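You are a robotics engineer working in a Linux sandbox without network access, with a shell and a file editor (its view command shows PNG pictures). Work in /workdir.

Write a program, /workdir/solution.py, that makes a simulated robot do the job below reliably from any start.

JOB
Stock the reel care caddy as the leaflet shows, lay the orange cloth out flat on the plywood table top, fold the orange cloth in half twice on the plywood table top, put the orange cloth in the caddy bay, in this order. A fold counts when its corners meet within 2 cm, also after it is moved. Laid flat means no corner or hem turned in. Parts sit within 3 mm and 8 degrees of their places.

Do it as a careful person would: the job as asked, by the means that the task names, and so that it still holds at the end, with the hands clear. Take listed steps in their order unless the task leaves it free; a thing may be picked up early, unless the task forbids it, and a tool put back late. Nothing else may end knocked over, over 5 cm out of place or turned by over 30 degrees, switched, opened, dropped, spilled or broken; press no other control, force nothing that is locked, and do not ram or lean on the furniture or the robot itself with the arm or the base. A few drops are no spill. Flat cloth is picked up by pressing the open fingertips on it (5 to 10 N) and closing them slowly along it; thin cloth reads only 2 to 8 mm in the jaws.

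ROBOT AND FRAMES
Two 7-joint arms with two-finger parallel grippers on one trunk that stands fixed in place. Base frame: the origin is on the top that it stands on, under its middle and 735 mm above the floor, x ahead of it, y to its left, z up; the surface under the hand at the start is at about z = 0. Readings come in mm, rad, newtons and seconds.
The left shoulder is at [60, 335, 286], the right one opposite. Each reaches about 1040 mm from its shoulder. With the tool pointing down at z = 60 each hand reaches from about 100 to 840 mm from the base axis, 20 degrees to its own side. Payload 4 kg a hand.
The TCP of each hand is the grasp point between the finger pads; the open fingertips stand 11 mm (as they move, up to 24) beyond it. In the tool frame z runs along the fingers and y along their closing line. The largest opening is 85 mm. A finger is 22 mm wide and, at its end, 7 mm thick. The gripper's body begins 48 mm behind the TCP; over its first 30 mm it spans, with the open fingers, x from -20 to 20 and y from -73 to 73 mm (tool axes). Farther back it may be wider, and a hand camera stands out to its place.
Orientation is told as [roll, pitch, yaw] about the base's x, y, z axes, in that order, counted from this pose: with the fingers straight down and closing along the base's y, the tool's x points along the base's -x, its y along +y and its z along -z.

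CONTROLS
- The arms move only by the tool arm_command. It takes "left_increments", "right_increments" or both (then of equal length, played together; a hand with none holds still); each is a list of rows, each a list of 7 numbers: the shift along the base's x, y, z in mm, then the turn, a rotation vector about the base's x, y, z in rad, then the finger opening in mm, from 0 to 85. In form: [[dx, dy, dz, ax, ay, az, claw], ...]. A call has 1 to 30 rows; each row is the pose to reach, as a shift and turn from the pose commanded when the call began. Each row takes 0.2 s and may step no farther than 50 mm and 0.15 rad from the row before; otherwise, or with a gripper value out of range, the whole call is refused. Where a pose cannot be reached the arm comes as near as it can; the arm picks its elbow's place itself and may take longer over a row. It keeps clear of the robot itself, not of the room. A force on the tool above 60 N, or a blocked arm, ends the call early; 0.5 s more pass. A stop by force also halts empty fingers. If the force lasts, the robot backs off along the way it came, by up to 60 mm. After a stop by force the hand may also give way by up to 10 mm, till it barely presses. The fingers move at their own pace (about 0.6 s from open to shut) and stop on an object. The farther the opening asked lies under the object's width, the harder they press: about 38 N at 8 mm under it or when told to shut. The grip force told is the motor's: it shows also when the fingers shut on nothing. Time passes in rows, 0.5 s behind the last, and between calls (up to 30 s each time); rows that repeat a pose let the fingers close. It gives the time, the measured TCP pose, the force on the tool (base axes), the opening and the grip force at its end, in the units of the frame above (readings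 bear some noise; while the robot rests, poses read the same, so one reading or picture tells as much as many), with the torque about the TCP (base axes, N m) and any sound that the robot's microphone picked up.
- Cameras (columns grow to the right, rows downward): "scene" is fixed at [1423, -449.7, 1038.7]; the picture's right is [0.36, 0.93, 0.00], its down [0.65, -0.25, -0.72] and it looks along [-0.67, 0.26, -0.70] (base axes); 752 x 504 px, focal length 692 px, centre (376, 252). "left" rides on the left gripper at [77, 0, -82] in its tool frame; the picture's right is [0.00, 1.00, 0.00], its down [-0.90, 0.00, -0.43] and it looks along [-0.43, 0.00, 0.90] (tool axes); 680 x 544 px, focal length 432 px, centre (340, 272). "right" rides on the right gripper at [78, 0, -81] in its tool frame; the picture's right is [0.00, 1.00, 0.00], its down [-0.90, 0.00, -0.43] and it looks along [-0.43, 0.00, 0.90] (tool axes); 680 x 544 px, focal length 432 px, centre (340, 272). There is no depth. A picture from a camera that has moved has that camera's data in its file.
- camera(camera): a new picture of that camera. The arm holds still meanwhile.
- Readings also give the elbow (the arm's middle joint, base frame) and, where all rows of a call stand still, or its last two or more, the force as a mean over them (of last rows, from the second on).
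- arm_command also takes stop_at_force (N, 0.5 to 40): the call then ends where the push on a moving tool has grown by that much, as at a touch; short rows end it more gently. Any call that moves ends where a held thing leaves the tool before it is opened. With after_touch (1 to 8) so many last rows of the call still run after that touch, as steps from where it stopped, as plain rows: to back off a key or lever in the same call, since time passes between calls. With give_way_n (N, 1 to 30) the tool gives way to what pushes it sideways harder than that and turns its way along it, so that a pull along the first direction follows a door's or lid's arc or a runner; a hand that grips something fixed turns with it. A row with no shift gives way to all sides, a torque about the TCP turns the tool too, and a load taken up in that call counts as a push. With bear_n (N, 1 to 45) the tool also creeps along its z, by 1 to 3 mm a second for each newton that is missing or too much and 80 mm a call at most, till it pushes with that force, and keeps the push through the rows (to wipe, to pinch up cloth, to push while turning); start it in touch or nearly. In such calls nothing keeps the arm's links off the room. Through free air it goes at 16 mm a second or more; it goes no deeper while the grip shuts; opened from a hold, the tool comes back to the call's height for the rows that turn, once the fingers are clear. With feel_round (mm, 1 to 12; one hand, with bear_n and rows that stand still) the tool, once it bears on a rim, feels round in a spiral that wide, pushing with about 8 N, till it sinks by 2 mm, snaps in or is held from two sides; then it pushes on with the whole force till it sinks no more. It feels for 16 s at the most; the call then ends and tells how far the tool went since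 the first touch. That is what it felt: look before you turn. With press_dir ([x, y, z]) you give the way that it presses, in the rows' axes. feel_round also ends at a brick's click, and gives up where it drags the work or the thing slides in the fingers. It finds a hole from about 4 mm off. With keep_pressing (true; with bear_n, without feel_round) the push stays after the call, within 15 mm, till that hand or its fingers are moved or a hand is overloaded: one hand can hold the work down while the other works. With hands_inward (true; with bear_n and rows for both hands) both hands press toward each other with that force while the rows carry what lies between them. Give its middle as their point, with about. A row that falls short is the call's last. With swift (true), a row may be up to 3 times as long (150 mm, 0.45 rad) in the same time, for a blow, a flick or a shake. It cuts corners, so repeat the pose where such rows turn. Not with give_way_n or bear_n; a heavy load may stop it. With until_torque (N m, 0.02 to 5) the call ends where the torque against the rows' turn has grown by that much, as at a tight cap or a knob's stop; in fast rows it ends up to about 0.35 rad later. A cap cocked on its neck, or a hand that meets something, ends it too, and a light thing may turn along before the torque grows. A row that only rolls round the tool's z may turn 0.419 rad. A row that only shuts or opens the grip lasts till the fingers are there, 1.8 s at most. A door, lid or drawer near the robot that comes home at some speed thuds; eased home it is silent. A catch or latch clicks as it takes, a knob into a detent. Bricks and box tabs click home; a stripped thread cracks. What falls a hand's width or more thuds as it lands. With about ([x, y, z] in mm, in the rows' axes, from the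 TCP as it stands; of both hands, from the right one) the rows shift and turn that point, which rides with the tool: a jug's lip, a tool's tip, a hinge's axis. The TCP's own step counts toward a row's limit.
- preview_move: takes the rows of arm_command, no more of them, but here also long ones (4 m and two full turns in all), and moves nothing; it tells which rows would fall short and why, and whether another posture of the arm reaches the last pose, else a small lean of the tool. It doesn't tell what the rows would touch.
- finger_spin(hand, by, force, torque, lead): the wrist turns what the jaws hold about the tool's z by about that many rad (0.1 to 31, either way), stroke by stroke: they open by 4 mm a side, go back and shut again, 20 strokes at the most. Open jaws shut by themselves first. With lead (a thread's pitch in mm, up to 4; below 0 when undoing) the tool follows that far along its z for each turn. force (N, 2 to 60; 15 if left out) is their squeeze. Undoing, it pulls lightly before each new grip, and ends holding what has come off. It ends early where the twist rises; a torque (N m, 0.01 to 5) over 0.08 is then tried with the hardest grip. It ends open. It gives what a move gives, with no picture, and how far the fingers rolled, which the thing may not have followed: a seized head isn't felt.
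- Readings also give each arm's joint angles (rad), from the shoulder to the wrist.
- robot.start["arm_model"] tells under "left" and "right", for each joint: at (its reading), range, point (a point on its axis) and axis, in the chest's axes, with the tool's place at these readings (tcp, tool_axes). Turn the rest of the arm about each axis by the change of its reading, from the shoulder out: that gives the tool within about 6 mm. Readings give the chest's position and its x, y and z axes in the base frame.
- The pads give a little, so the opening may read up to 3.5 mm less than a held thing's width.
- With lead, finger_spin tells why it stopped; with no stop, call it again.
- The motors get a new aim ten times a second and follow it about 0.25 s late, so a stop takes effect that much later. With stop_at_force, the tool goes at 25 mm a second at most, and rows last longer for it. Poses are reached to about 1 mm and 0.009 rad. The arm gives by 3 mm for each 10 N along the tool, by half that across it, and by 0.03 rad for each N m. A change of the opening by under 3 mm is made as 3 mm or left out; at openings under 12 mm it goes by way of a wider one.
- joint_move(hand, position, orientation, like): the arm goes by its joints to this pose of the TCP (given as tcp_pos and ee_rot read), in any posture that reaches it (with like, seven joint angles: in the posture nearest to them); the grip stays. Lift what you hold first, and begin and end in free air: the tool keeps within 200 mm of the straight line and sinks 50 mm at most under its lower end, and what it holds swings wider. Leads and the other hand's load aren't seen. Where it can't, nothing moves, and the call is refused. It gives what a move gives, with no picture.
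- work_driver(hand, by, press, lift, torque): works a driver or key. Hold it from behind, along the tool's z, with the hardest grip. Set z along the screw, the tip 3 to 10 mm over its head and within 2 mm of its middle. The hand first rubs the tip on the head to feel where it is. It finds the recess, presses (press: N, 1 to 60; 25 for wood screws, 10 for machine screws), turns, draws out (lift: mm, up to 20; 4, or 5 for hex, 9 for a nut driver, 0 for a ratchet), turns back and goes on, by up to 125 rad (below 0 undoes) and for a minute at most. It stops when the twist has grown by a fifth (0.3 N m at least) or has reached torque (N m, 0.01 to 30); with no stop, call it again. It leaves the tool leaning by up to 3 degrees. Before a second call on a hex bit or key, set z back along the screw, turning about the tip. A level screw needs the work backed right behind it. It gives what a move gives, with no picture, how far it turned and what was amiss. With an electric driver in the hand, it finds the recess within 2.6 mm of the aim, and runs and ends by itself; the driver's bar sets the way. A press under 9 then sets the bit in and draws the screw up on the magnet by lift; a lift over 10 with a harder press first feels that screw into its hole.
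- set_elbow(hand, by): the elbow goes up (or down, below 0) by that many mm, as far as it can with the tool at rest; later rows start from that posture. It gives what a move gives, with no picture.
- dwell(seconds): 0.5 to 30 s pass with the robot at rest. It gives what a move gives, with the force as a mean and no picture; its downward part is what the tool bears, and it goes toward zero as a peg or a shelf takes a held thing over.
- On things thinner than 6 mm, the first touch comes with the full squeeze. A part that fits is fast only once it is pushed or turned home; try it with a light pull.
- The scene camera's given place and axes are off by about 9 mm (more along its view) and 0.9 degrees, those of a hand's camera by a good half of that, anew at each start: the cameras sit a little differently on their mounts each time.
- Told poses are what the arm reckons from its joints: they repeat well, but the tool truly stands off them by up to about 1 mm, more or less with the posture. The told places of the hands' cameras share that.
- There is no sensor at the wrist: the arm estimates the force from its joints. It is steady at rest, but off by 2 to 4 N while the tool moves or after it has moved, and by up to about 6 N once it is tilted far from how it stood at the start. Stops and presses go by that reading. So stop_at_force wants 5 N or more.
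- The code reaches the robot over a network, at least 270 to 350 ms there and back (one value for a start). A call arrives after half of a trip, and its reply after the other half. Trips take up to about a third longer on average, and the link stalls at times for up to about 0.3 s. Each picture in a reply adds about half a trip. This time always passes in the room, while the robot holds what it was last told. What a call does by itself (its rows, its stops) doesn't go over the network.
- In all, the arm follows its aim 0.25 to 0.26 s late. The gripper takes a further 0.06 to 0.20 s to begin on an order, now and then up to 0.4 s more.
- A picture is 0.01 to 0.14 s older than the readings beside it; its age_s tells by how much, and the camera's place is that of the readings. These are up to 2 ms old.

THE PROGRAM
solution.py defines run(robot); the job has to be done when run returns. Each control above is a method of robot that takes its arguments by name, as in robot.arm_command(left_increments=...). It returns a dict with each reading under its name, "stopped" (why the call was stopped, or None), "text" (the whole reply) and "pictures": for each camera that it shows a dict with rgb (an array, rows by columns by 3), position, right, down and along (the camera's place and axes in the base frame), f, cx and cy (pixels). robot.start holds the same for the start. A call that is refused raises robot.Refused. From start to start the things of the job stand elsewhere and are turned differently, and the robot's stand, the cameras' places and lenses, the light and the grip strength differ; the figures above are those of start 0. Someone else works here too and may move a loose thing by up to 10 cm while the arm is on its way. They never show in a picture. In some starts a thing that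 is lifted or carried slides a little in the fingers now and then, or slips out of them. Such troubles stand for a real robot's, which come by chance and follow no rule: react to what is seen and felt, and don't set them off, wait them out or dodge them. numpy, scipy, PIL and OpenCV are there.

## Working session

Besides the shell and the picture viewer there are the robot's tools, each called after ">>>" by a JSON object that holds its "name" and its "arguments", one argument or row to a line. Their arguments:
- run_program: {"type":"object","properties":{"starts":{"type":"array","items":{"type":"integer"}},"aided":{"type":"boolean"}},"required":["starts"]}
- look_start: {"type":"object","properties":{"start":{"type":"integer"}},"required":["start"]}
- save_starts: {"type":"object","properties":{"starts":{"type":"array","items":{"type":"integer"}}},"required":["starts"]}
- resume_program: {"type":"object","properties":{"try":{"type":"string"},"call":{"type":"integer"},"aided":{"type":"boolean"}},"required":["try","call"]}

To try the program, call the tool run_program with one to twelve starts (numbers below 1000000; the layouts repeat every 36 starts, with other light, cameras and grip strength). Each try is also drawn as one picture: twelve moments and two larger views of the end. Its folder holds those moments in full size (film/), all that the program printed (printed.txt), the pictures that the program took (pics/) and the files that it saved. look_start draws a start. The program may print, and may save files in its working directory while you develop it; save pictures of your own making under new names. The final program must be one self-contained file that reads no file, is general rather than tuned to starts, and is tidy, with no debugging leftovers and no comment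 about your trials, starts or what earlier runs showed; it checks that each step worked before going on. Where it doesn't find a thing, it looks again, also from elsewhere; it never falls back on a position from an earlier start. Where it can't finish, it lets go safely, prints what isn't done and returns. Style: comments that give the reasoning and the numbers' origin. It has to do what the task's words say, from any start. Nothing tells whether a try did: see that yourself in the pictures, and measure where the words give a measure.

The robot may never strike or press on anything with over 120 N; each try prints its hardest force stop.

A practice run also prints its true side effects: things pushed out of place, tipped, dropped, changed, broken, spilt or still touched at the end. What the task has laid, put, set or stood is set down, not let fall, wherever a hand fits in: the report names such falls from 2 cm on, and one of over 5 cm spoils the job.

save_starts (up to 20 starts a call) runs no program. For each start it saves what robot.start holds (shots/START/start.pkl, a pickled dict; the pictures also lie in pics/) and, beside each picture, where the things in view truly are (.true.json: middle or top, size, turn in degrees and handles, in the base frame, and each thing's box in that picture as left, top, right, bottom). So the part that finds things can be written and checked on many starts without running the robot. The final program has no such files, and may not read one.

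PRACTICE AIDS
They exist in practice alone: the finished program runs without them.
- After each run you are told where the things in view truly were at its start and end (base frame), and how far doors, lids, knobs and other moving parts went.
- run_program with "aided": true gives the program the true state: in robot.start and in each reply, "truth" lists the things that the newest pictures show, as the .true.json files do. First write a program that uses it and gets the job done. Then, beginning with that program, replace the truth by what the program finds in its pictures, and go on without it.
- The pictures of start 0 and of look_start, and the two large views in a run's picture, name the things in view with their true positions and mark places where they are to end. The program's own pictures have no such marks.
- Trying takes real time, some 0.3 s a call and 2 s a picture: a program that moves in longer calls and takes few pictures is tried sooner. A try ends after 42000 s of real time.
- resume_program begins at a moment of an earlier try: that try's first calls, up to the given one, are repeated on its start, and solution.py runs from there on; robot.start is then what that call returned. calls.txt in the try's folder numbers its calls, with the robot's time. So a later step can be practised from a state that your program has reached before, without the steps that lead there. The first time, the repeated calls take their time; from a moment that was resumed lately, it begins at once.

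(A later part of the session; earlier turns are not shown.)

```bash
cd /workdir; cat src/75_plan* 
```

```text
# ------------------------------------------------------------- planning with the cloth

# One way to hang the cloth and lay it down: the opening of the pinches and the span between
# them, what hangs under the fingertips, the size in which it comes to lie, and how far it is
# dragged to pull it straight. A pinch takes half its opening up into the jaws. Two layers only
# buckle together over the widest opening; with less, the lower one slips.
Drape = namedtuple("Drape", "opening span hang length width drag")
SPREAD = Drape(40.0, 200.0, 295.0, SIDE, SIDE, 60.0)
FIRST_FOLD = Drape(40.0, 266.0, 138.0, SIDE / 2, SIDE, 80.0)
SECOND_FOLD = Drape(WIDE, 108.0, 120.0, SIDE / 2, SIDE / 2, 80.0)
CARRY = Drape(WIDE, 0.0, 100.0, SIDE / 2, SIDE / 2, 40.0)

# Where the held line comes to rest: its middle, its heading, and the way the cloth trails.
Lane = namedtuple("Lane", "middle heading trail")
Spot = namedtuple("Spot", "cost point closing")


def fingertip(pose):
    """The spot that the shut fingers pinch: of leaning ones it is toward their lower edge."""
    x, _, z = axes_of(pose).T
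    return pose[:3] + 24 * z - 8 * np.clip(x[2] / 0.15, -1, 1) * x


def tips_at(point, facing, lean, opening=0.0):
    pose = pose_at(point, facing, lean, opening)
    return changed(pose, by=point - fingertip(pose))


def touching(point, facing, lean, opening):
    """The pose whose fingertips just touch one layer of cloth there."""
    pose = tips_at(point, facing, lean, opening)
    return changed(pose, z=point[2] + 1 + tip_drop(pose))


def workable(bench, poses, margin=8):
    return (all(can_take(hand, pose) and bench.clearance(hand, pose) > margin
                for hand, pose in poses.items()) and (len(poses) < 2 or gap_between(poses) > 6))


def cheapest(options, count=None):
    return sorted(options, key=lambda option: option[0])[:count]


def pinch_poses(bench, hand, spots, opening):
    """(cost, pose) of pinches there. Both fingertips must touch, so they lean only sideways."""
    options = []
    for (cost, point, closing), side in itertools.product(spots, (-1, 1)):
        facing = closing + side * np.pi / 2
        twist = abs(wrap(facing - heading(outward(hand, point))))
        floors = floor_under(bench.frame(), point + np.outer([-1, 0, 1], toward(closing)) * (opening / 2 + 14))
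        if twist < 2 and dist(point[:2], SHOULDER[hand][:2]) < 940 and floors.max() == floors.min() < RACK_Z:
            for lean in np.radians(np.arange(-42, 43, 7)):
                pose = touching(at(point, floors[0]), facing, toward(facing) * lean, opening)
                # Bench.clearance takes the bay as filled to the brim.
                if workable(bench, {hand: changed(pose, by=UP * RACK_Z * (floors[0] > 0))}, 4):
                    options.append((cost + 3 * lean ** 2 + 0.03 * twist ** 2, pose))
    return cheapest(options)


def pinch_pairs(bench, ends, opening):
    """(cost, poses by hand), cheapest first, for a hand at one of the spots of each end."""
    pairs = []
    for order in (ends, ends[::-1]):
        left, right = (pinch_poses(bench, *job, opening)[:16] for job in zip(HANDS, order))
        pairs += [(a[0] + b[0], dict(zip(HANDS, (a[1], b[1])))) for a in left for b in right]
    return (pair for pair in cheapest(pairs) if gap_between(pair[1]) > 12)


def corner_spots(outline, corner, partner, offset):
    """Pinches that far from the tip along its hem, with both fingertips on the cloth."""
    hem = max((turn(side * np.pi / 4) @ corner.inward for side in (-1, 1)),
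              key=lambda hem: hem @ (partner - corner.point))
    wanted = corner.point + hem * offset
    points, spots = grid(wanted, (45, 45), 3, 0).reshape(-1, 3), []
    for turned in np.radians(np.arange(-90, 90, 22.5)):
        closing = heading(hem) + turned
        pads = np.array([toward(closing) * s * (SPREAD.opening / 2 + 5)
                         + toward(closing + np.pi / 2) * t for s in (-1, 0, 1) for t in (-10, 10)])
        good = points[(outline.inside(points[:, None] + pads) > 2).all(1)]
        if len(good):
            away = np.linalg.norm(good - wanted, axis=1)
            # A ridge along the hem would leave the hem creased under; one across it doesn't.
            spots.append(Spot(away.min() / 30 + 0.9 * abs(turned), good[away.argmin()], closing))
    return spots


def fold_pinches(bench, quad, drape, count=1):
    """Pinch pairs at both ends of a line that halves the longer sides, closing across it."""
    pairs = []
    for k in (0, 1):
        a, b, c, d = np.roll(quad, k, 0)
        if dist(a, b) > 0.75 * dist(b, c):
            ends = (a + b) / 2, (c + d) / 2
            inset = unit(ends[1] - ends[0]) * (drape.width - drape.span) / 2
            spots = [[Spot(0, point, heading(inset) + np.pi / 2)]
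                     for point in (ends[0] + inset, ends[1] - inset)]
            pairs += itertools.islice(pinch_pairs(bench, spots, drape.opening), count)
    return cheapest(pairs)


def laid_quad(lane, drape):
    return np.array([lane.middle + toward(lane.heading) * a * drape.width / 2
                     + lane.trail * (drape.hang - b * drape.length)
                     for a, b in ((-1, 1), (1, 1), (1, 0), (-1, 0))])


def laying(lane, drape):
    """Where the pinches' middle passes: down a slope, so the hem trails from its first touch."""
    hang, drag = drape.hang, drape.drag
    return [lane.middle + lane.trail * back + UP * up for back, up in
            ((hang + drag + 20, hang + 28), (hang + drag / 2 - 10, hang - 22), (drag / 2 + 25, 40),
             (15, 18), (0, 14))]


class Hold:
    """The hands on the cloth as one rigid frame: it turns as a whole, so nothing is twisted."""

    def __init__(self, poses):
        self.hands = list(poses)
        tips = np.array([fingertip(pose) for pose in poses.values()])
        self.middle, self.span = at(tips.mean(0), 0), dist(tips[0, :2], tips[-1, :2])
        self.heading = heading(tips[-1] - tips[0]) if self.span else poses[self.hands[0]][3]
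        self.facings = [pose[3] - self.heading for pose in poses.values()]
        # Hands that are close together keep leaning apart; any other lean is only for reach.
        self.leans = [pose[4:6] @ toward(self.heading)[:2] * (0 < self.span < 170)
                      for pose in poses.values()]

    def poses(self, middle, angle):
        """The hands' poses with the pinches' middle there and their line at that heading."""
        poses = {}
        for hand, side, facing, apart in zip(self.hands, (-0.5, 0.5), self.facings, self.leans):
            point = middle + toward(angle) * side * self.span
            for extra in np.arange(0, 1.4, 0.05):
                pose = tips_at(point, angle + facing,
                               toward(angle) * apart + outward(hand, point) * extra)
                if dist(pose[:3] - WRIST_BACK * axes_of(pose)[:, 2], SHOULDER[hand]) <= LONGEST:
                    break
            poses[hand] = pose
        return poses

    def way_to(self, bench, lane, drape):
        """The (middle, heading) places from the pinches up, over and down the lane; or None."""
        down = laying(lane, drape)
        # With one hand it may turn either way round; two hands never change sides.
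        last = self.heading + wrap(lane.heading - self.heading)
        over = [(self.middle + at(down[0] - self.middle, 0) * t, self.heading + (last - self.heading) * t)
                for t in np.linspace(0, 1, 7)]

        def brushes(places):
            return bench.over_tall_things(np.array([p + toward(angle) * drape.width * t for p, angle in places
                                                    for t in np.linspace(-0.5, 0.5, 7)]))

        z = down[0][2] + 15 + TALLEST * brushes(over[1:])
        way = ([(at(self.middle, up), self.heading) for up in (40, z / 2)]
               + [(at(p, z), angle) for p, angle in over] + [(p, last) for p in down])
        if brushes(way[-5:-3]) or not all(workable(bench, self.poses(*way[k]), 4) for k in (-1, -5, -4, 5, 2)):
            return None
        return way


def bay_lanes(bench):
    """Along the rack, so that the hem comes down 20 mm inside one end wall and is dragged off it."""
    caddy = bench.frame()
    for side, turned in itertools.product((-1, 1), (-np.pi / 2, np.pi / 2)):
        u = side * (BAY_HALF[0] - 20 - (CARRY.hang + CARRY.drag + 20))
        yield Lane(to_base(caddy, (u, BAY_MIDDLE[1] - 3, BAY_Z)), caddy[2] + turned, side * toward(caddy[2]))


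def carry_plans(bench, quad, trail, lanes):
    """(cost, poses, lane, way) to take the folded cloth by its last fold, with one finger behind
    it on the table, and lay it in one of the lanes."""
    a, b = sorted(quad, key=lambda corner: corner @ trail)[:2]
    across = np.cross(unit(at(b - a, 0)), UP)
    across *= np.sign(across @ trail)
    spot, plans = Spot(0, (a + b) / 2 + across * (CARRY.opening / 2 - 8), heading(across)), []
    for hand in HANDS:
        for (cost, pose), lane in itertools.product(pinch_poses(bench, hand, [spot], CARRY.opening)[:2], lanes):
            hold = Hold({hand: pose})
            way = hold.way_to(bench, lane, CARRY)
            turns_over = (across @ toward(hold.heading + np.pi / 2)) * (lane.trail @ toward(lane.heading + np.pi / 2)) < 0
            if way:
                plans.append((cost + 0.1 * abs(wrap(lane.heading - hold.heading)) + V["carry_flip"] * turns_over, {hand: pose}, lane, way))
    return cheapest(plans)


class Lanes:
    """The places where cloth can be laid in one way, best first. then(lane) is the cost of
    taking it up from there for the next step."""

    def __init__(self, bench, drape, then):
        self.bench, self.drape, self.then = bench, drape, functools.cache(lambda k: then(self.all[k][1]))
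        middles = bench.cells[::4, ::4].reshape(-1, 3)
        middles, self.all = middles[bench.cloth_room(middles) > 25], []
        # From the left hand's pinch to the right hand's is the base's -y, give or take 105 degrees.
        for angle, side in itertools.product(np.radians(np.arange(-195, 16, 15)), (-1, 1)):
            trail = np.cross(UP, toward(angle)) * side
            quad = laid_quad(Lane(0, angle, trail), drape)
            border = np.concatenate([np.linspace(a, b, 6) for a, b in zip(quad, np.roll(quad, 1, 0))])
            room = bench.cloth_room(middles[:, None] + border).min(1)
            cost = np.maximum(50 - room, 0) / 25 + 100 * (room < 15)
            for hand, end in zip(HANDS, (-0.5, 0.5)):
                # With the fingers plumb an arm reaches 720 mm; in the air it may lean for more.
                for back, easy in ((0, 700), (drape.hang + drape.drag, 820)):
                    point = middles + toward(angle) * end * drape.span + trail * back
                    reach = np.linalg.norm((point - SHOULDER[hand])[:, :2], axis=1)
                    cost += (np.maximum(np.maximum(reach - easy, 380 - reach), 0) / 130) ** 2
                cost += (np.linalg.norm((middles + quad.mean(0) - SHOULDER[hand])[:, :2], axis=1) / 800) ** 4
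            self.all += [(cost[k], Lane(middles[k], angle, trail)) for k in np.argsort(cost)[:8] if cost[k] < 15]
        self.all = cheapest(self.all)

    def best(self, hold, extra=lambda lane: 0):
        """(cost, lane, way) of the best one that these hands can follow; extra is a further cost."""
        best = np.inf, None, None
        for cost, k in cheapest((cost + 0.25 * abs(wrap(lane.heading - hold.heading)) + extra(lane), k)
                                for k, (cost, lane) in enumerate(self.all)):
            if cost > best[0] - 0.3:
                break
            way = hold.way_to(self.bench, self.all[k][1], self.drape)
            if way and cost + self.then(k) < best[0]:
                best = cost + self.then(k), self.all[k][1], way
        return best


def least_cost(options):
    return options[0][0] if options else 6.0
```

```bash
cd /workdir; cat src/80_cloth* src/90_run*; cat dev/x4.py dev/hook.py
```

```text
# ------------------------------------------------------------------ handling the cloth

V = dict(offset=45, flip=0, wipe=True, first=40.0, carry_wipe=False, carry_flip=1.0)


class Folding:
    """Spreads the cloth, folds it twice and lays it in the bay."""

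    def __init__(self, rig, bench):
        self.rig, self.bench = rig, bench
        self.spot, self.lane = None, None    # where the cloth was last seen or laid
        self.chance = np.random.default_rng(0)
        self.lanes = {
            SPREAD: Lanes(bench, SPREAD, lambda lane: least_cost(
                fold_pinches(bench, laid_quad(lane, SPREAD), FIRST_FOLD))),
            FIRST_FOLD: Lanes(bench, FIRST_FOLD, lambda lane: least_cost(
                fold_pinches(bench, laid_quad(lane, FIRST_FOLD), SECOND_FOLD))),
            SECOND_FOLD: Lanes(bench, SECOND_FOLD, lambda lane: least_cost(
                carry_plans(bench, laid_quad(lane, SECOND_FOLD), lane.trail, list(bay_lanes(bench)))))}

    def alone(self, hand, goal):
        """One hand goes to the goal, the other out of its way."""
        return travel_both(self.rig, self.bench, {hand: goal, other(hand): parking(other(hand))})

    def look_at(self, spot, height):
        hand = nearer_hand(spot)
        for height in range(height, 601, 40):
            pose = overlook(hand, spot, height)
            if pose is not None and self.bench.clearance(hand, pose) > 15 and self.alone(hand, pose):
                return see_cloth(self.rig.look(hand), self.bench, hand, spot)
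        return None

    def look(self, height=520):
        """Look down on the cloth till a picture shows all of it; search the table if need be."""
        spots = [to_base(self.bench.frame(), (u, v, 0)) for u, v in
                 ((380, 0), (380, -250), (380, 250), (0, -250), (-380, 0))]
        spots = [self.spot] * (self.spot is not None) + spots
        for _ in range(9):
            outline = self.look_at(spots.pop(0), height) if spots else None
            if outline is not None:
                self.spot = outline.centre
                if outline.whole:
                    return outline
                spots.insert(0, outline.centre)
            height = 600
        raise Trouble("the cloth wasn't found")

    def holding(self, hand):
        return self.rig.opening[hand] == 0 and self.rig.width(hand) > 1.1

    def bear(self, changes, force, steps):
        """Press the fingertips on the table while each hand goes to its (opening, shift)."""
        ways = {}
        for hand, (opening, shift) in changes.items():
            here = self.rig.pose(hand)
            ways[hand] = [here] * 7    # the push takes over a second to build up
            for share in np.minimum(np.arange(1, steps + 3) / steps, 1):
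                pose = changed(here, opening=here[6] + (opening - here[6]) * share, by=shift * share)
                ways[hand].append(changed(pose, by=UP * (tip_drop(pose) - tip_drop(here))))
        self.rig.move(ways, bear_n=force, press_dir=[0, 0, -1])

    def sideways(self, poses, share):
        """For each hand that share of its opening, along its jaws and toward the other hand."""
        middle = np.mean([pose[:3] for pose in poses.values()], 0)
        jaws = {hand: at(axes_of(pose)[:, 1], 0) for hand, pose in poses.items()}
        return {hand: jaws[hand] * (jaws[hand] @ unit(at(middle - pose[:3], 0))) * share
                for hand, pose in poses.items()}

    def pinch(self, poses):
        """Press the open fingertips on the cloth and close them slowly; gives the hold or None."""
        rig = self.rig
        hover = {hand: reaching(hand, changed(pose, by=70 * UP)) for hand, pose in poses.items()}
        if not travel_both(rig, self.bench, {hand: hover.get(hand, parking(hand)) for hand in HANDS}):
            return None
        for up, step in ((22, 45), (5, 8)):
            rig.move({hand: [changed(pose, by=up * UP)] for hand, pose in poses.items()}, step)
        # The cloth between two hands can't stretch: the inner fingertips stay where they are.
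        opening = max(pose[6] for pose in poses.values())
        shifts = self.sideways(poses, opening / 2)
        self.bear({hand: (0, shifts[hand]) for hand in poses}, 8, int(opening / 8))
        hold = Hold({hand: rig.pose(hand) for hand in poses})
        rig.move({hand: [changed(rig.pose(hand), by=12 * UP)] for hand in poses})
        if all(map(self.holding, poses)):
            return hold
        self.smooth_out(poses, opening)
        return None

    def withdraw(self, hands, opening, away=np.zeros(3)):
        rig = self.rig
        rig.move({hand: [changed(rig.pose(hand), opening=opening)] * 2
                  + [reaching(hand, changed(rig.pose(hand), opening=opening, by=by))
                     for by in (away + 15 * UP, away + 100 * UP)] for hand in hands}, 25)

    def smooth_out(self, hands, opening):
        """Undo the pinches: the fingertips press on the cloth as they open, and pull it flat."""
        rig = self.rig
        rig.move({hand: [changed(rig.pose(hand), by=-8 * UP)] for hand in hands}, 8)
        shifts = self.sideways({hand: rig.pose(hand) for hand in hands}, -opening / 2)
        self.bear({hand: (opening, shifts[hand]) for hand in hands}, 5, 6)
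        self.withdraw(hands, opening)

    def carry(self, hold, places, step=22.0, **options):
        """Move the hold through these (middle, heading) places."""
        stations = [hold.poses(*place) for place in places]
        for _ in range(3):   # a hand that loses the cloth stops the call
            if not self.rig.move({hand: [poses[hand] for poses in stations] for hand in hold.hands},
                                 step, **options) or options:
                break
            here = self.rig.pose(hold.hands[0])
            nearest = np.argmin([dist(poses[hold.hands[0]][:3], here[:3]) for poses in stations])
            stations = stations[min(nearest + 1, len(stations) - 1):]
        hold.middle, hold.heading = places[-1]

    def stretch(self, hold):
        """Move the hands apart till the cloth between them is taut."""
        rig, along, widest = self.rig, toward(hold.heading), 1.3 * SIDE
        left, right = hold.hands
        for _ in range(8):
            hold.span = widest
            self.carry(hold, [(hold.middle, hold.heading)], stop_at_force=6)
            hold.span = dist(*(fingertip(rig.pose(hand)) for hand in hold.hands))
            pull = (rig.force(left) - rig.force(right)) @ along / 2
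            if pull > 2.5 or hold.span > widest - 5 or not all(map(self.holding, hold.hands)):
                break
        hold.span -= 4 + 2 * max(pull, 0)   # the arms give by about 1 mm a newton each
        print("NOTE stretch", round(hold.span), round(pull, 1))

    def lay(self, hold, way, lane, drape):
        """Follow the way that Hold.way_to gave, or its end; its last five places are the lane."""
        self.carry(hold, way[:-4])
        self.rig.wait(0.5)   # till it hangs still
        self.carry(hold, way[-4:], step=18)
        self.spot, self.lane = laid_quad(lane, drape).mean(0), lane

    def spread_plans(self, outline, flip):
        """Ways to hang the cloth from two tips, best first: neighbouring true corners are best.
        flip is the merit of laying it with its other face up."""
        pairs = []
        for a, b in itertools.combinations(outline.corners(), 2):
            apart = dist(a.point, b.point) / SIDE
            merit = a.score + b.score + min(apart, 1) - 8 * max(apart - 1.03, 0)
            pairs += [(self.chance.normal(0, 0.05) - merit, a, b)] * (apart > 0.45)
        plans = []
        for flaw, a, b in cheapest(pairs):
            if plans and flaw + 0.15 > least_cost(cheapest(plans)):
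                break
            # A pinch close to a true corner would leave it creased.
            offset = V["offset"] if dist(a.point, b.point) > 0.85 * SIDE else 25
            ends = [corner_spots(outline, a, b.point, offset), corner_spots(outline, b, a.point, offset)]
            for cost, poses in itertools.islice(pinch_pairs(self.bench, ends, SPREAD.opening), 2):
                hold = Hold(poses)
                across = toward(hold.heading + np.pi / 2)
                body = np.clip((outline.centre - hold.middle) @ across / 80, -1, 1)
                hold.span, hold.leans = max(hold.span, 220), [0, 0]

                def turns_over(lane):
                    return -body * (lane.trail @ toward(lane.heading + np.pi / 2))

                extra, lane, way = self.lanes[SPREAD].best(
                    hold, lambda lane: abs(flip) - flip * turns_over(lane))
                if lane:
                    plans.append((flaw + 0.1 * (cost + 0.5 * extra), poses, lane, way, turns_over(lane)))
        return cheapest(plans)

    def spread(self, outline, flip):
        plans = self.spread_plans(outline, flip)
        if not plans:
            return self.drag(outline)
        _, poses, lane, way, turned_over = plans[0]
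        print("NOTE spread", round(_, 2), [(fingertip(q)[:2].round(), round(np.degrees(wrap(q[3] - Hold(poses).heading - np.pi / 2, np.pi)))) for q in poses.values()], lane, "over %.1f" % turned_over)
        hold = self.pinch(poses)
        if hold is None:
            return
        easiest = min(range(2, len(way) - 4), key=lambda k: max(
            dist(way[k][0], shoulder) for shoulder in SHOULDER.values()))
        self.carry(hold, way[:easiest + 1])
        if all(map(self.holding, HANDS)):
            self.stretch(hold)
        hold.leans = [0, 0]
        self.lay(hold, way[easiest:], lane, SPREAD)
        if turned_over > 0.3:
            self.withdraw(HANDS, 16, -30 * lane.trail)   # brushes the held hem forward
        else:
            self.smooth_out(HANDS, SPREAD.opening + 8)

    def drag(self, outline):
        """With one hand, hang the cloth from a tip and lay it where both arms reach it."""
        options = [(cost - 3 * corner.score, hand, pose) for corner in outline.corners() for hand in HANDS
                   for cost, pose in pinch_poses(self.bench, hand, corner_spots(
                       outline, corner, outline.centre, 15), SPREAD.opening)[:2]]
        for _, hand, pose in cheapest(options, 8):
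            _, lane, way = self.lanes[SPREAD].best(Hold({hand: pose}))
            if lane:
                print("NOTE drag", hand, pose, lane)
                hold = self.pinch({hand: pose})
                if hold:
                    self.lay(hold, way, lane, SPREAD)
                    self.withdraw([hand], SPREAD.opening)
                return
        raise Trouble("the cloth lies where no hand can pinch it")

    def sweep(self, point, lack):
        """Brush what is turned over there outward with the shut fingertips, and press it flat."""
        rig, out, options = self.rig, unit(lack), []
        ends = [point - lack * 2 - out * 30, point - out * 9]
        for hand, turned, far, tilt in itertools.product(HANDS, (0, -1, 1), np.arange(0, 1, 0.1), (0, 0.3)):
            lean = outward(hand, point) * far + out * tilt
            poses = [touching(at(p, 0), heading(outward(hand, point)) + turned, lean, 0) for p in ends]
            if all(workable(self.bench, {hand: changed(pose, by=UP * up)}, 2)
                   for pose in poses for up in (0, 40)):
                options.append((far + tilt + 0.1 * abs(turned), hand, poses))
        for _, hand, (first, last) in cheapest(options, 1):
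            if self.alone(hand, changed(first, by=40 * UP)):
                rig.go(hand, changed(first, by=6 * UP), changed(last, by=4 * UP), step=12)
                self.bear({hand: (0, out * 4)}, 5, 1)
                rig.go(hand, changed(rig.pose(hand), by=40 * UP))

    def tidy(self, outline):
        """Turn out the corners and hems of cloth that is nearly flat; gives its outline once it
        lies flat, else None."""
        doubtful = None
        # A crease springs back to 55 degrees when ironed, which leaves a corner 8 mm short.
        for allowed in (7, 12, 12):
            square = outline.square(self.front())
            if square is None:
                return None
            faults = [(point, outline.lack_at(point)) for a, b in zip(square, np.roll(square, 1, 0))
                      for point in np.linspace(a, b, 5)[1:-1]]
            faults = [fault for fault in faults if np.linalg.norm(fault[1]) > 12]
            # Seen aslant a raised corner seems to lie flat, so look at each from straight above.
            for corner in square:
                if doubtful is None or any(dist(corner, point) < 100 for point, _ in doubtful):
                    lack = (self.look_at(corner, 220) or outline).lack_at(corner)
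                    print("NOTE corner", corner[:2].round(), "lack %.0f overview %.0f" % (np.linalg.norm(lack), np.linalg.norm(outline.lack_at(corner))))
                    faults += [(corner, lack)] * int(np.linalg.norm(lack) > allowed)
            if not faults:
                return outline
            if doubtful and (allowed == 12 and sum(np.linalg.norm(lack) for _, lack in faults)
                             > sum(np.linalg.norm(lack) for _, lack in doubtful) - 8):
                return None
            for fault in faults:
                print("NOTE sweep", fault[0][:2].round(), fault[1][:2].round())
                self.sweep(*fault)
            outline, doubtful = self.look(), faults
        return None

    def fold(self, outline, drape):
        """Lift the cloth by the line that halves it, so that it hangs double, and lay it down."""
        plans = []
        for cost, poses in fold_pinches(self.bench, outline.quad(), drape, 3):
            extra, lane, way = self.lanes[drape].best(Hold(poses))
            plans += [(cost + extra, poses, lane, way)] * bool(lane)
        for cost, poses, lane, way in cheapest(plans, 1):
            print("NOTE fold", round(cost, 2), [q.round(2).tolist() for q in poses.values()], lane)
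            if drape == FIRST_FOLD and V["first"] != drape.opening:
                poses = {h: touching(at(fingertip(q), 0), q[3], q[4:6], V["first"]) for h, q in poses.items()}
            hold = self.pinch(poses)
            if hold:
                self.lay(hold, way, lane, drape)
                self.withdraw(HANDS, drape.opening / 2, -12 * lane.trail)
                return True
        return False

    def stow(self, outline, lanes):
        for _, poses, lane, way in carry_plans(self.bench, outline.quad(), self.lane.trail, lanes)[:1]:
            print("NOTE stow", round(_, 2), [q.round(2).tolist() for q in poses.values()], lane)
            hold = self.pinch(poses)
            if hold:
                self.lay(hold, way, lane, CARRY)
                if V["carry_wipe"]:
                    self.smooth_out(poses, 70)
                else:
                    self.withdraw(poses, 60)
                return True
        return False

    def flatten(self):
        """Spread the cloth till it lies flat; gives its outline then."""
        for _ in range(12):
            outline = self.look()
            nearly = outline.square(self.front()) is not None
            flat = self.tidy(outline)
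            if flat:
                return flat
            # What brushing doesn't turn out is tucked under, and must be brought to the top.
            self.spread(self.look() if nearly else outline, 1.0 if nearly else V["flip"])
        raise Trouble("the cloth doesn't lie flat")

    def front(self):
        return -self.lane.trail if self.lane else UP
def run(robot):
    rig = Rig(robot)
    bench = survey(rig)
    Stocking(rig, bench).stock()
    for hand in HANDS:
        park(rig, bench, hand)
import json
def ev(kind, **k):
    print('EV', json.dumps(dict(kind=kind, n=PROXY.n, t=round(RIG.read['clock']), **k), default=lambda x: np.round(x, 2).tolist()))
def cloth_now():
    t = PROXY.truth.get('orange cloth') or {}
    return dict(own=t.get('own_corners'), open=t.get('lies_open'), top=t.get('top_z'))
def quick_start(robot, run='009'):
    start = int(os.getcwd().split('start')[-1]); rig = Rig(robot); bench = load_state(rig, f'/workdir/runs/{run}_start{start}/state.pkl'); save_state(rig, bench)
    rig.move({hand: [changed(rig.pose(hand), z=450)] for hand in HANDS})
    for hand in HANDS: rig.unwind(hand)
    return start, rig, bench
class TimeUp(Exception): pass
LIMIT = 600
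_look = Folding.look
def look(self, *a, **k):
    ol = _look(self, *a, **k); ev('look', area=ol.area / SIDE ** 2, quad=ol.quad()[:, :2], **cloth_now()); return ol
Folding.look = look
_spread = Folding.spread
def spread(self, outline, flip):
    if RIG.read['clock'] > LIMIT - 120: raise TimeUp()
    ev('spread', flip=flip, offset=V['offset']); _spread(self, outline, flip); V['flip'] = RNG.choice([-1, 1]); V['offset'] = RNG.choice([30, 50])
Folding.spread = spread
def dev_run(robot):
    global RIG, RNG
    start, rig, bench = quick_start(robot); RIG = rig; RNG = np.random.default_rng(start + 100); k = [0, 1, 2, 3, 4, 5, 6, 7, 15, 24, 31, 33].index(start)
    F = Folding(rig, bench); V['flip'] = RNG.choice([-1, 1]); V['offset'] = RNG.choice([30, 50])
    try:
        for cycle in range(4):
            V.update(first=(40.0, 85.0)[(k + cycle) % 2], carry_wipe=bool((k // 2 + cycle) % 2), carry_flip=(1, -1)[(k // 4) % 2]); ev('cycle', **V)
            ol = F.flatten(); ev('flat')
            if not F.fold(ol, FIRST_FOLD): continue
            ol = F.look(360); ev('fold1', excess=ol.excess(SIDE, SIDE / 2), **cloth_now())
            if np.abs(ol.excess(SIDE, SIDE / 2)).max() > 40 or not F.fold(ol, SECOND_FOLD): continue
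            ol = F.look(280); ev('fold2', excess=ol.excess(SIDE / 2, SIDE / 2), **cloth_now())
            if np.abs(ol.excess(SIDE / 2, SIDE / 2)).max() > 40 or not F.stow(ol, [l for _, l in F.lanes[SECOND_FOLD].all[:30]]): continue
            ol = F.look(280); ev('stow', excess=ol.excess(SIDE / 2, SIDE / 2), **cloth_now())
    except TimeUp: pass


# ======================= dev harness
import sys, os, time, pickle, traceback
np.set_printoptions(precision=2, suppress=True, linewidth=200)
class _Proxy:
    def __init__(s, robot):
        s.r, s.start, s.Refused, s.n, s.np, s.t0 = robot, robot.start, robot.Refused, 0, 0, time.time(); s.truth = {}
        s.keep(robot.start)
    def keep(s, rep):
        for t in rep.get('truth') or []: s.truth[t['name']] = t
    def __getattr__(s, name):
        f = getattr(s.r, name)
        def call(**kw):
            s.n += 1
            try: rep = f(**kw)
            except s.Refused as e:
                print('  #REFUSED', name, e); s.n -= 1; raise
            s.keep(rep)
            if name == 'camera':
                cam = kw['camera']; s.last = rep['pictures'][cam]; pic = dict(s.last); s.np += 1
                pic['truth'] = rep.get('truth'); pic['cam'] = cam; pic['read'] = {k: v for k, v in rep.items() if k not in ('pictures', 'truth')}
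                pic['rgb'] = cv2.imencode('.jpg', np.ascontiguousarray(pic['rgb']), [1, 97, cv2.IMWRITE_JPEG_SAMPLING_FACTOR, 0x111111])[1]
                pickle.dump(pic, open('c%03d.pkl' % s.n, 'wb')); print('  #%d picture %s' % (s.n, cam))
            elif name != 'preview_move':
                hands = [h for h in HANDS if h + '_increments' in kw or kw.get('hand') == h] or []
                opts = {k: v for k, v in kw.items() if 'increments' not in k and k not in ('hand', 'position', 'orientation', 'like')}
                o = '  #%d %.0fs/%.0fr %s %s' % (s.n, rep.get('clock', 0), time.time() - s.t0, name if name != 'arm_command' else '', opts or '')
                for h in hands:
                    o += ' | %s %s F%s w%.1f g%.0f q3,5,6,7 %s ez%d' % (h[0], np.round(rep[h + '_tcp_pos'], 1), np.round(rep[h + '_force']).astype(int), rep[h + '_gripper_width'], rep[h + '_grip_force'], np.round(np.array(rep[h + '_joint angles'])[[2, 4, 5, 6]], 1), rep[h + '_elbow'][2])
                if rep.get('stopped'): o += ' STOP: ' + rep['stopped'][:110]
                for l in rep.get('text', '').split('\n'):
                    if any(w in l.lower() for w in ('sound', 'heard', 'thud', 'short', 'felt', 'note')): o += ' TXT: ' + l[:160]
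                print(o)
            return rep
        return call
_run = run
def run(robot):
    global PROXY
    out = sys.stdout; sys.stdout = open('log.txt', 'w', buffering=1); PROXY = _Proxy(robot)
    try: (dev_run if 'dev_run' in globals() else _run)(PROXY)
    except Exception:
        traceback.print_exc(file=sys.stdout); print(traceback.format_exc()[-300:], file=out)
    sys.stdout = out
def save_state(rig, bench, name='state.pkl'):
    pickle.dump(dict(mount=rig.mount, bench=vars(bench)), open(name, 'wb'))
def load_state(rig, path):
    d = pickle.load(open(path, 'rb')); rig.mount = d['mount']; bench = Bench(); vars(bench).update(d['bench']); return bench
_survey = survey
def survey(rig):
    bench = _survey(rig); save_state(rig, bench)
    print('survey', bench.caddy, bench.leaflet, rig.mount)
    return bench
def _show(x):
    if isinstance(x, Sighting): return 'S(%s %s %.2f)' % (np.round(x.foot, 1), np.round(x.axis, 2), x.score)
    if isinstance(x, Part): return x.name
    if isinstance(x, (float, np.floating)): return '%.2f' % x
    if isinstance(x, (tuple, list)): return '(' + ', '.join(map(_show, x[:6])) + ')'
    if isinstance(x, np.ndarray): return str(np.round(x, 2)) if x.size < 13 else 'arr'
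    if isinstance(x, (str, int, bool, np.bool_, type(None))): return str(x)
    return '.'
def trace(owner, name, args=True):
    f = owner[name] if isinstance(owner, dict) else getattr(owner, name)
    def g(*a, **k):
        t = time.process_time(); r = f(*a, **k)
        print('%s(%s) -> %s [%.1fs]' % (name, ', '.join(x for x in map(_show, a) if x not in ('.', 'arr')) if args else '', _show(r), time.process_time() - t)); return r
    owner.__setitem__(name, g) if isinstance(owner, dict) else setattr(owner, name, g)
for _n in ('find_in_grip', 'fit_freely', 'find_standing', 'find_lying', 'in_its_hole'): trace(globals(), _n)
for _n in ('take', 'insert', 'stand_at'): trace(Stocking, _n)
_fr = fit_rack
def fit_rack(view, pose, free_height=False):
    r = _fr(view, pose, free_height); print('fit_rack %.2f' % r[0], np.round((r[1] - pose) * [1, 1, 100], 2)); return r
```

```bash
cd /workdir; cat src/50_bench* src/30_caddy*
```

```text
# --------------------------------------------------------------------------- the bench

# The hand as balls in the tool frame (x, y, z, radius): knuckles, body, camera, wrist.
HAND_BALLS = np.array([[0, 0, -8, 16], [0, 38, -50, 28], [0, -38, -50, 28], [-12, 0, -100, 45],
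                       [75, 0, -97, 32], [55, 22, -152, 35], [55, -22, -152, 35],
                       [0, 0, -160, 48], [0, 0, -230, 52], [0, 0, -310, 66]], float)
UPPER_ARM, FOREARM = 421.0, 314.0
LEAFLET_HEIGHT, LEAFLET_SLOPE = 265.0, np.radians(60)
TALLEST = 95.0          # top of the tallest container in the caddy
WALLS = np.array([at(-CADDY_HALF, 0), at(CADDY_HALF, RACK_Z)])
RACK = np.array([[HOLE_U[0] - 20, HOLE_V - 20, 0], [HOLE_U[-1] + 8, HOLE_V + 20, TALLEST]])
CELL = 5.0


def forearm_of(hand, wrist):
    """From the wrist to the elbow, with the elbow up."""
    span, along = min(dist(wrist, SHOULDER[hand]), LONGEST), unit(wrist - SHOULDER[hand])
    back = (span ** 2 + FOREARM ** 2 - UPPER_ARM ** 2) / (2 * span)
    return unit(UP - along * along[2]) * np.sqrt(max(FOREARM ** 2 - back ** 2, 0)) - along * back


def can_take(hand, pose):
    """Whether the pose is in reach, with the last two joints well off their stops."""
    fingers = axes_of(pose)[:, 2]
    wrist = pose[:3] - WRIST_BACK * fingers
    return bool(SHORTEST <= dist(wrist, SHOULDER[hand]) <= LONGEST + 1
                and np.hypot(*(wrist - SHOULDER[hand])[:2]) > 160
                and unit(forearm_of(hand, wrist)) @ fingers < 0.25     # a bend under 105 degrees
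                and abs(wrap(pose[3] - heading(outward(hand, pose)))) < 2.0)


def arm_balls(hand, pose):
    """Centres and radii of balls that enclose the hand and the forearm."""
    centres = pose[:3] + HAND_BALLS[:, :3] @ axes_of(pose).T
    forearm = centres[-1] + np.outer([0.3, 0.6, 0.9], forearm_of(hand, centres[-1]))
    return np.vstack([centres, forearm]), np.append(HAND_BALLS[:, 3], [55.0] * 3)


def gap_between(poses):
    """The least distance between the two arms at these poses."""
    (a, ra), (b, rb) = (arm_balls(hand, poses[hand]) for hand in HANDS)
    return (np.linalg.norm(a[:, None] - b, axis=2) - ra[:, None] - rb).min()


def outside_box(points, low, high):
    return np.linalg.norm(np.maximum(np.maximum(low - points, points - high), 0), axis=-1)


class Bench:
    """What the pictures have shown of the table: caddy, leaflet and the free top."""

    def __init__(self):
        self.caddy = {}       # by hand: each arm's reckoning is about 1 mm off the other's
        self.white = {}       # by hand: the labels' colour in that camera
        self.cells = grid((500, -100), (750, 850), CELL, 0)
        self.top = np.zeros(self.cells.shape[:2], bool)
        self.room = None      # distance of each cell from the border of the free top
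        self.leaflet = None   # its two ends in u and its foot in v

    def frame(self):
        return np.mean(list(self.caddy.values()), 0)

    def add_view(self, hand, view):
        """Plywood and cloth are warmer than the labels; the floor and the leaflet are not."""
        pixels = view.project(self.cells)
        tones = cv2.GaussianBlur(view.sample(view.tones(self.white[hand]), pixels), (0, 0), 1)
        warm = (tones[..., 0] + tones[..., 1] > 0.13) & (tones[..., 2] > -1.3) & view.sees(pixels)
        warm = cv2.morphologyEx(warm.astype(np.uint8), cv2.MORPH_OPEN, np.ones((5, 5), np.uint8))
        labels = cv2.connectedComponents(warm, connectivity=4)[1]
        self.top |= (labels == np.bincount(labels[warm > 0], minlength=1).argmax()) & (warm > 0)
        local = from_base(self.frame(), self.cells)[..., :2]
        caddy = (np.abs(local) < CADDY_HALF).all(-1)
        free = binary_fill_holes(self.top | caddy) & ~caddy
        self.room = CELL * (distance_transform_edt(free) - distance_transform_edt(~free))
        # The leaflet is what covers the top behind the rack; its ends are sought from outside.
        def first_covered(u, v):
            line = np.column_stack(np.broadcast_arrays(u, v, 0))
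            return line[(self.room_at(to_base(self.frame(), line)) < 0).argmax()]

        foot = min(first_covered(u, np.arange(150, 400, CELL))[1] for u in (-80, -40, 0, 40))
        ends = [first_covered(side * np.arange(400, 0, -CELL), foot + 60)[0] for side in (-1, 1)]
        self.leaflet = (*ends, foot - 15)   # it may stand a little askew

    def shift_caddy(self, hand, pose):
        change = pose - self.caddy[hand]
        self.caddy = {hand: old + change for hand, old in self.caddy.items()}

    def check_caddy(self, hand, view):
        """Correct the caddy's pose by a few mm from a close view; False if it isn't there."""
        share, pose, _ = fit_rack(view, self.caddy[hand])
        if share > 0.1:
            self.shift_caddy(hand, pose)
        return share > 0.1

    def follow_caddy(self, hand, view):
        """Find the caddy anew in a view from above: it stands loose, and someone may move it."""
        for half, spread in ((180, 0.05), (300, 0.6)):
            share, pose, _ = refind_rack(view, self.caddy[hand], half, spread)
            if share > 0.4:
                self.shift_caddy(hand, pose)
                return True
        return False

    def room_at(self, points):
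        """How far these points lie inside the free top; below zero outside it."""
        index = (np.asarray(points)[..., 1::-1] - self.cells[0, 0, 1::-1]) / CELL
        room = map_coordinates(self.room, index.reshape(-1, 2).T, order=1, mode="nearest")
        return room.reshape(index.shape[:-1])

    def cloth_room(self, points):
        """The same for the cloth, which also keeps off the robot's feet."""
        feet = [np.linalg.norm((points - foot)[..., :2], axis=-1) for foot in SHOULDER.values()]
        return np.minimum.reduce([self.room_at(points), points[..., 0] - 120, *np.subtract(feet, 130)])

    def over_tall_things(self, points):
        """Whether cloth that hangs at these points would brush the rack or the leaflet."""
        local = from_base(self.frame(), points) * [1, 1, 0]
        first, last, foot = self.leaflet
        return min(outside_box(local, *box).min()
                   for box in (RACK, ([first, foot, 0], [last, foot + 250, 0]))) < 10

    def clearance(self, hand, pose, tallest_in_bay=0.0):
        """How far the arm keeps off the caddy, what stands in it and the leaflet."""
        centres, radii = arm_balls(hand, pose)
        local = from_base(self.frame(), centres)
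        u, v, z = local.T
        first, last, foot = self.leaflet or (-400, 400, CADDY_HALF[1])
        face = (foot - v) * np.sin(LEAFLET_SLOPE) + z * np.cos(LEAFLET_SLOPE)
        aside = np.maximum(first - u, u - last)
        front = np.maximum(face, z - LEAFLET_HEIGHT)
        leaflet = np.where((aside > 0) & (front > 0), np.hypot(aside, front),
                           np.maximum(aside, front))
        walls = outside_box(local, WALLS[0], at(WALLS[1], max(RACK_Z, tallest_in_bay)))
        return (np.minimum.reduce([leaflet, walls, outside_box(local, *RACK)]) - radii).min()


def route(bench, hand, start, goal, lowest):
    """Up, across and down to the goal, crossing no lower than lowest and clear of the bench."""
    for z in np.arange(lowest, 451, 30):
        ends = [reaching(hand, changed(pose, z=max(pose[2], z))) for pose in (start, goal)]
        ends[0][3] = ends[1][3] + wrap(ends[0][3] - ends[1][3])
        if all(bench.clearance(hand, pose, TALLEST) > 15 for pose in np.linspace(*ends, 12)[1:-1]):
            break
    return [changed(ends[0], opening=start[6]), ends[1], goal]


def travel(rig, bench, hand, goal, lowest=130.0):
    return rig.go(hand, *route(bench, hand, rig.pose(hand), goal, lowest))


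def travel_both(rig, bench, goals):
    """Bring both hands to their goals: at once, in turn, or with one parked meanwhile."""
    def ways(plan):
        now = {hand: rig.pose(hand) for hand in HANDS}
        for stage in plan:
            yield {hand: unwound(hand, [now[hand], *(route(bench, hand, now[hand], stage[hand], 130)
                                                     if hand in stage else [now[hand]] * 3)])
                   for hand in HANDS}
            now.update(stage)

    def gap(plan):
        return min(gap_between({hand: way[k] + t * (way[k + 1] - way[k]) for hand, way in stage.items()})
                   for stage in ways(plan) for k in range(3) for t in (0.2, 0.4, 0.6, 0.8))

    in_turn = [[{hand: goals[hand]} for hand in order] for order in (HANDS, HANDS[::-1])]
    plans = [[goals], *in_turn, *([{hand: parking(hand) for hand in plan[1]}, *plan] for plan in in_turn)]
    for stage in list(ways(next((plan for plan in plans if gap(plan) > 5), max(plans[1:], key=gap)))):
        moving = {hand: way[1:] for hand, way in stage.items() if np.ptp(way, axis=0).max() > 0.01}
        if moving:
            rig.move(moving)
    return all(dist(rig.pose(hand)[:3], goals[hand][:3]) < 10 for hand in HANDS)


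def park(rig, bench, hand):
    if dist(rig.pose(hand)[:3], parking(hand)[:3]) > 20:
        travel(rig, bench, hand, parking(hand))


def above(hand, p, turned=0.0):
    """Fingers down over the point, the camera turned by so much from the far side."""
    return reaching(hand, pose_at(p, heading(outward(hand, p)) + turned))


def find_caddy(rig, bench, hand):
    """Look over the table, spot by spot, till the rack shows; gives the caddy's rough pose."""
    for spot in ((400, -80), (400, 200), (400, -380), (700, 150), (700, -300)):
        pose = overlook(hand, spot, 560)
        if pose is None:
            continue
        travel(rig, bench, hand, pose) if bench.caddy else rig.go(hand, pose)
        view = rig.look(hand)
        share, caddy, edges = fit_rack(
            view, find_rack(view, spot, 450, np.radians(np.arange(0, 360, 3)))[1], True)
        if share > 0.45:
            return caddy, (view, edges)
    raise Trouble("the caddy wasn't found")


def calibrate(rig, bench, hand):
    """Find the caddy, and from views of its rack the camera's true mount.

    Turning the hand tells the mount's shift from the caddy's, moving it tells their turns apart.
    """
    caddy, overview = find_caddy(rig, bench, hand)
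    sightings = [overview]
    for u, z, turned in ((70, 260, -1.2), (0, 320, 0), (-70, 240, 1.2), (-60, 300, 0.6),
                         (60, 260, -0.6), (0, 250, 0)):
        rig.go(hand, above(hand, to_base(caddy, (u, 60, z)), turned))
        rig.wait(0.5)
        view = rig.look(hand)
        share, _, edges = refind_rack(view, caddy, 180, 0.05, True)
        if share > 0.45:
            sightings.append((view, edges))
        if len(sightings) >= 4:
            pose, mount, misfits = fit_mount(sightings, caddy)
            if max(misfits) < 0.5:   # pixels
                rig.mount[hand], bench.caddy[hand] = mount, pose
                bench.white[hand] = label_white(overview[0].place(mount), pose)
                bench.add_view(hand, overview[0])
                return
            del sightings[int(np.argmax(misfits))]
    raise Trouble(f"the {hand} camera couldn't be calibrated on the caddy")


def nearer_hand(p):
    return min(HANDS, key=lambda hand: dist(p[:2], SHOULDER[hand][:2]))


def other(hand):
    return HANDS[hand == "left"]


def survey(rig):
    """Calibrate both cameras and map the table round the caddy."""
    bench = Bench()
    rig.move({hand: [changed(rig.pose(hand), z=450)] for hand in HANDS})
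    for hand in HANDS:
        rig.unwind(hand)
    for hand in HANDS:
        calibrate(rig, bench, hand)
        for u, v in itertools.product((-400, 400), (-170, 170)):
            spot = to_base(bench.caddy[hand], (u, v, 0))
            pose = overlook(hand, spot, 600)
            if spot[0] > 250 and nearer_hand(spot) == hand and pose is not None:
                travel(rig, bench, hand, pose)
                bench.add_view(hand, rig.look(hand))
        park(rig, bench, hand)
    return bench


# --------------------------------------------------------------------------- the caddy

# The caddy's build, measured on calibrated pictures of it.
CADDY_HALF = np.array([139.0, 135.0])
BAY_MIDDLE, BAY_HALF, BAY_Z = np.array([0.0, -26.0]), np.array([131.0, 101.0]), 8.0
RACK_V, RACK_HALF_WIDTH, RACK_Z = 105.0, 30.0, 28.0
HOLE_U = np.array([-107.0, -59.0, -15.5, 24.0, 59.5, 91.0, 119.0])
HOLE_D = np.array([39.0, 34.0, 30.0, 26.0, 22.0, 18.0, 15.0])
HOLE_V, HOLE_Z = 108.0, 8.0
LABEL_V, LABEL_HALF = 82.0, np.array([12.75, 4.8])


def rack_edges():
    """Points on the holes' rims and the labels' borders, with normals from dark to light."""
    ring = np.array([toward(a)[:2] for a in np.arange(24) * np.pi / 12])
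    points, normals = [], []
    for u, d in zip(HOLE_U, HOLE_D):
        points += list([u, HOLE_V] + ring * d / 2)
        normals += list(ring)
        for s in (-1, 1):
            points += [[u + 4.5 * k, LABEL_V + s * LABEL_HALF[1]] for k in range(-2, 3)]
            points += [[u + s * LABEL_HALF[0], LABEL_V + 2.5 * k] for k in (-1, 1)]
            normals += [[0, -s]] * 5 + [[-s, 0]] * 2
    return np.array([at(p, RACK_Z) for p in points]), np.array([at(n, 0) for n in normals])


RACK_POINTS, RACK_NORMALS = rack_edges()


def find_rack(view, centre, half, angles):
    """Match dark holes beside white labels in a top view; gives (correlation, caddy pose)."""
    step = 2.5
    ground = grid(centre, (half, half), step, RACK_Z)
    pixels = view.project(ground)
    top = view.sample(view.grey, pixels)
    top = (top - cv2.GaussianBlur(top, (0, 0), 20 / step)) * view.sees(pixels)
    patch = grid((0, 0), (140, 140), step, 0)
    best = -1.0, None
    for angle in angles:
        u, v, _ = np.moveaxis(patch @ turn(angle) + [0, RACK_V, 0], -1, 0)
        du = np.abs(u[..., None] - HOLE_U)
        holes = (np.hypot(du, v[..., None] - HOLE_V) < HOLE_D / 2).any(-1)
        labels = (du < LABEL_HALF[0]).any(-1) & (np.abs(v - LABEL_V) < LABEL_HALF[1])
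        rack = (np.abs(u) < CADDY_HALF[0] - 2) & (np.abs(v - RACK_V) < RACK_HALF_WIDTH - 2)
        pattern = labels * 1.0 - holes
        pattern = ((pattern - pattern[rack].mean()) * rack).astype(np.float32)
        match = cv2.matchTemplate(top, pattern, cv2.TM_CCORR)
        energy = cv2.matchTemplate(top * top, rack.astype(np.float32), cv2.TM_CCORR)
        score = match / np.sqrt((np.abs(energy) + 0.01 * rack.sum()) * (pattern ** 2).sum())
        j, i = np.unravel_index(score.argmax(), score.shape)
        if score[j, i] > best[0]:
            middle = ground[j + len(patch) // 2, i + len(patch) // 2] - turn(angle)[:, 1] * RACK_V
            best = score[j, i], np.array([middle[0], middle[1], wrap(angle)])
    return best


def measure_rack(view, pose, reach):
    """The steepest step within reach of each rack edge: (indices, pixels, pixel normals)."""
    def pixels_of(offsets):
        return view.project(to_base(pose, RACK_POINTS + offsets))

    pixels = pixels_of(0)
    across = pixels_of(RACK_NORMALS) - pixels
    normal = unit((pixels_of(np.cross(UP, RACK_NORMALS)) - pixels)[:, ::-1] * [1, -1])
    normal *= np.sign((normal * across).sum(1))[:, None]
    steps = np.linspace(-1, 1, 41) * max(2.5, reach * np.linalg.norm(across, axis=1).mean())
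    pitch = steps[1] - steps[0]
    profile = np.exp(view.sample(view.grey, pixels[:, None] + steps[:, None] * normal[:, None]))
    slope = gaussian_filter1d(profile, 0.6 / pitch, axis=1, order=1, mode="nearest") / pitch
    peak = slope.argmax(1)
    good = (peak % 40 > 0) & view.sees(pixels) & (slope.max(1) > 0.05 * profile.mean(1))
    a, b, c = (slope[np.arange(len(peak)), np.clip(peak + k, 0, 40)] for k in (-1, 0, 1))
    offset = steps[peak] + pitch * 0.5 * (a - c) / np.minimum(a - 2 * b + c, -1e-9)
    return np.flatnonzero(good), (pixels + offset[:, None] * normal)[good], normal[good]


def rack_misfit(view, pose, edges):
    index, pixels, normal = edges
    return ((view.project(to_base(pose, RACK_POINTS[index])) - pixels) * normal).sum(1)


def fit_rack(view, pose, free_height=False):
    """Refine the pose on one picture; gives (share of edges that fit, pose, edges).

    free_height lets the camera's height give, as it must before the camera is calibrated.
    """
    place, first = view.p, np.append(pose, 0.0)
    x = first

    def misfit(x):
        view.p = place + UP * x[3] * free_height
        # What a partial view of the rack leaves open stays as it was.
        return np.append(rack_misfit(view, x, edges), (x - first) * [0.1, 0.1, 50, 0.01])

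    share = 0.0
    for reach in (4.0, 2.5, 1.2):
        edges = measure_rack(view, x, reach)
        if len(edges[0]) < 30:
            share = 0.0
            break
        x = least_squares(misfit, x, loss="soft_l1", f_scale=0.5, x_scale=[1, 1, 0.01, 1]).x
        share = (np.abs(misfit(x)[:-4]) < 1).sum() / len(RACK_POINTS)
    view.p = place
    return share, x[:3], edges


def refind_rack(view, pose, half, spread, free_height=False):
    """fit_rack from a pose that may be off by half - 140 mm, and by spread in its angle."""
    angles = pose[2] + np.linspace(-spread, spread, 5 + 2 * int(spread / 0.05))
    return fit_rack(view, find_rack(view, to_base(pose, (0, RACK_V, 0)), half, angles)[1],
                    free_height)


def fit_mount(sightings, pose):
    """Fit all (view, edges) at once; gives caddy pose, camera mount and each view's misfit."""
    spread = np.array([8, 8, 12, 0.015, 0.015, 0.015])   # how far a mount is told to be off

    def misfit(x):
        errors = [rack_misfit(view.place(x[3:]), x, edges) for view, edges in sightings]
        return np.concatenate(errors + [x[3:] / spread])

    x = least_squares(misfit, np.append(pose, np.zeros(6)), loss="soft_l1", f_scale=0.5,
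                      x_scale="jac").x
    return x[:3], x[3:], [np.median(np.abs(rack_misfit(view.place(x[3:]), x, edges)))
                          for view, edges in sightings]


def label_white(view, pose):
    """The colour of the rack's labels in this picture: the reference for all other colours."""
    spots = np.concatenate([grid((u, LABEL_V), (11, 3.5), 1, RACK_Z) for u in HOLE_U])
    pixels = view.project(to_base(pose, spots))
    colours = view.sample(view.log, pixels)[view.sees(pixels)]
    bright = colours.mean(1)
    return np.median(colours[bright >= np.percentile(bright, 70)], 0)
```

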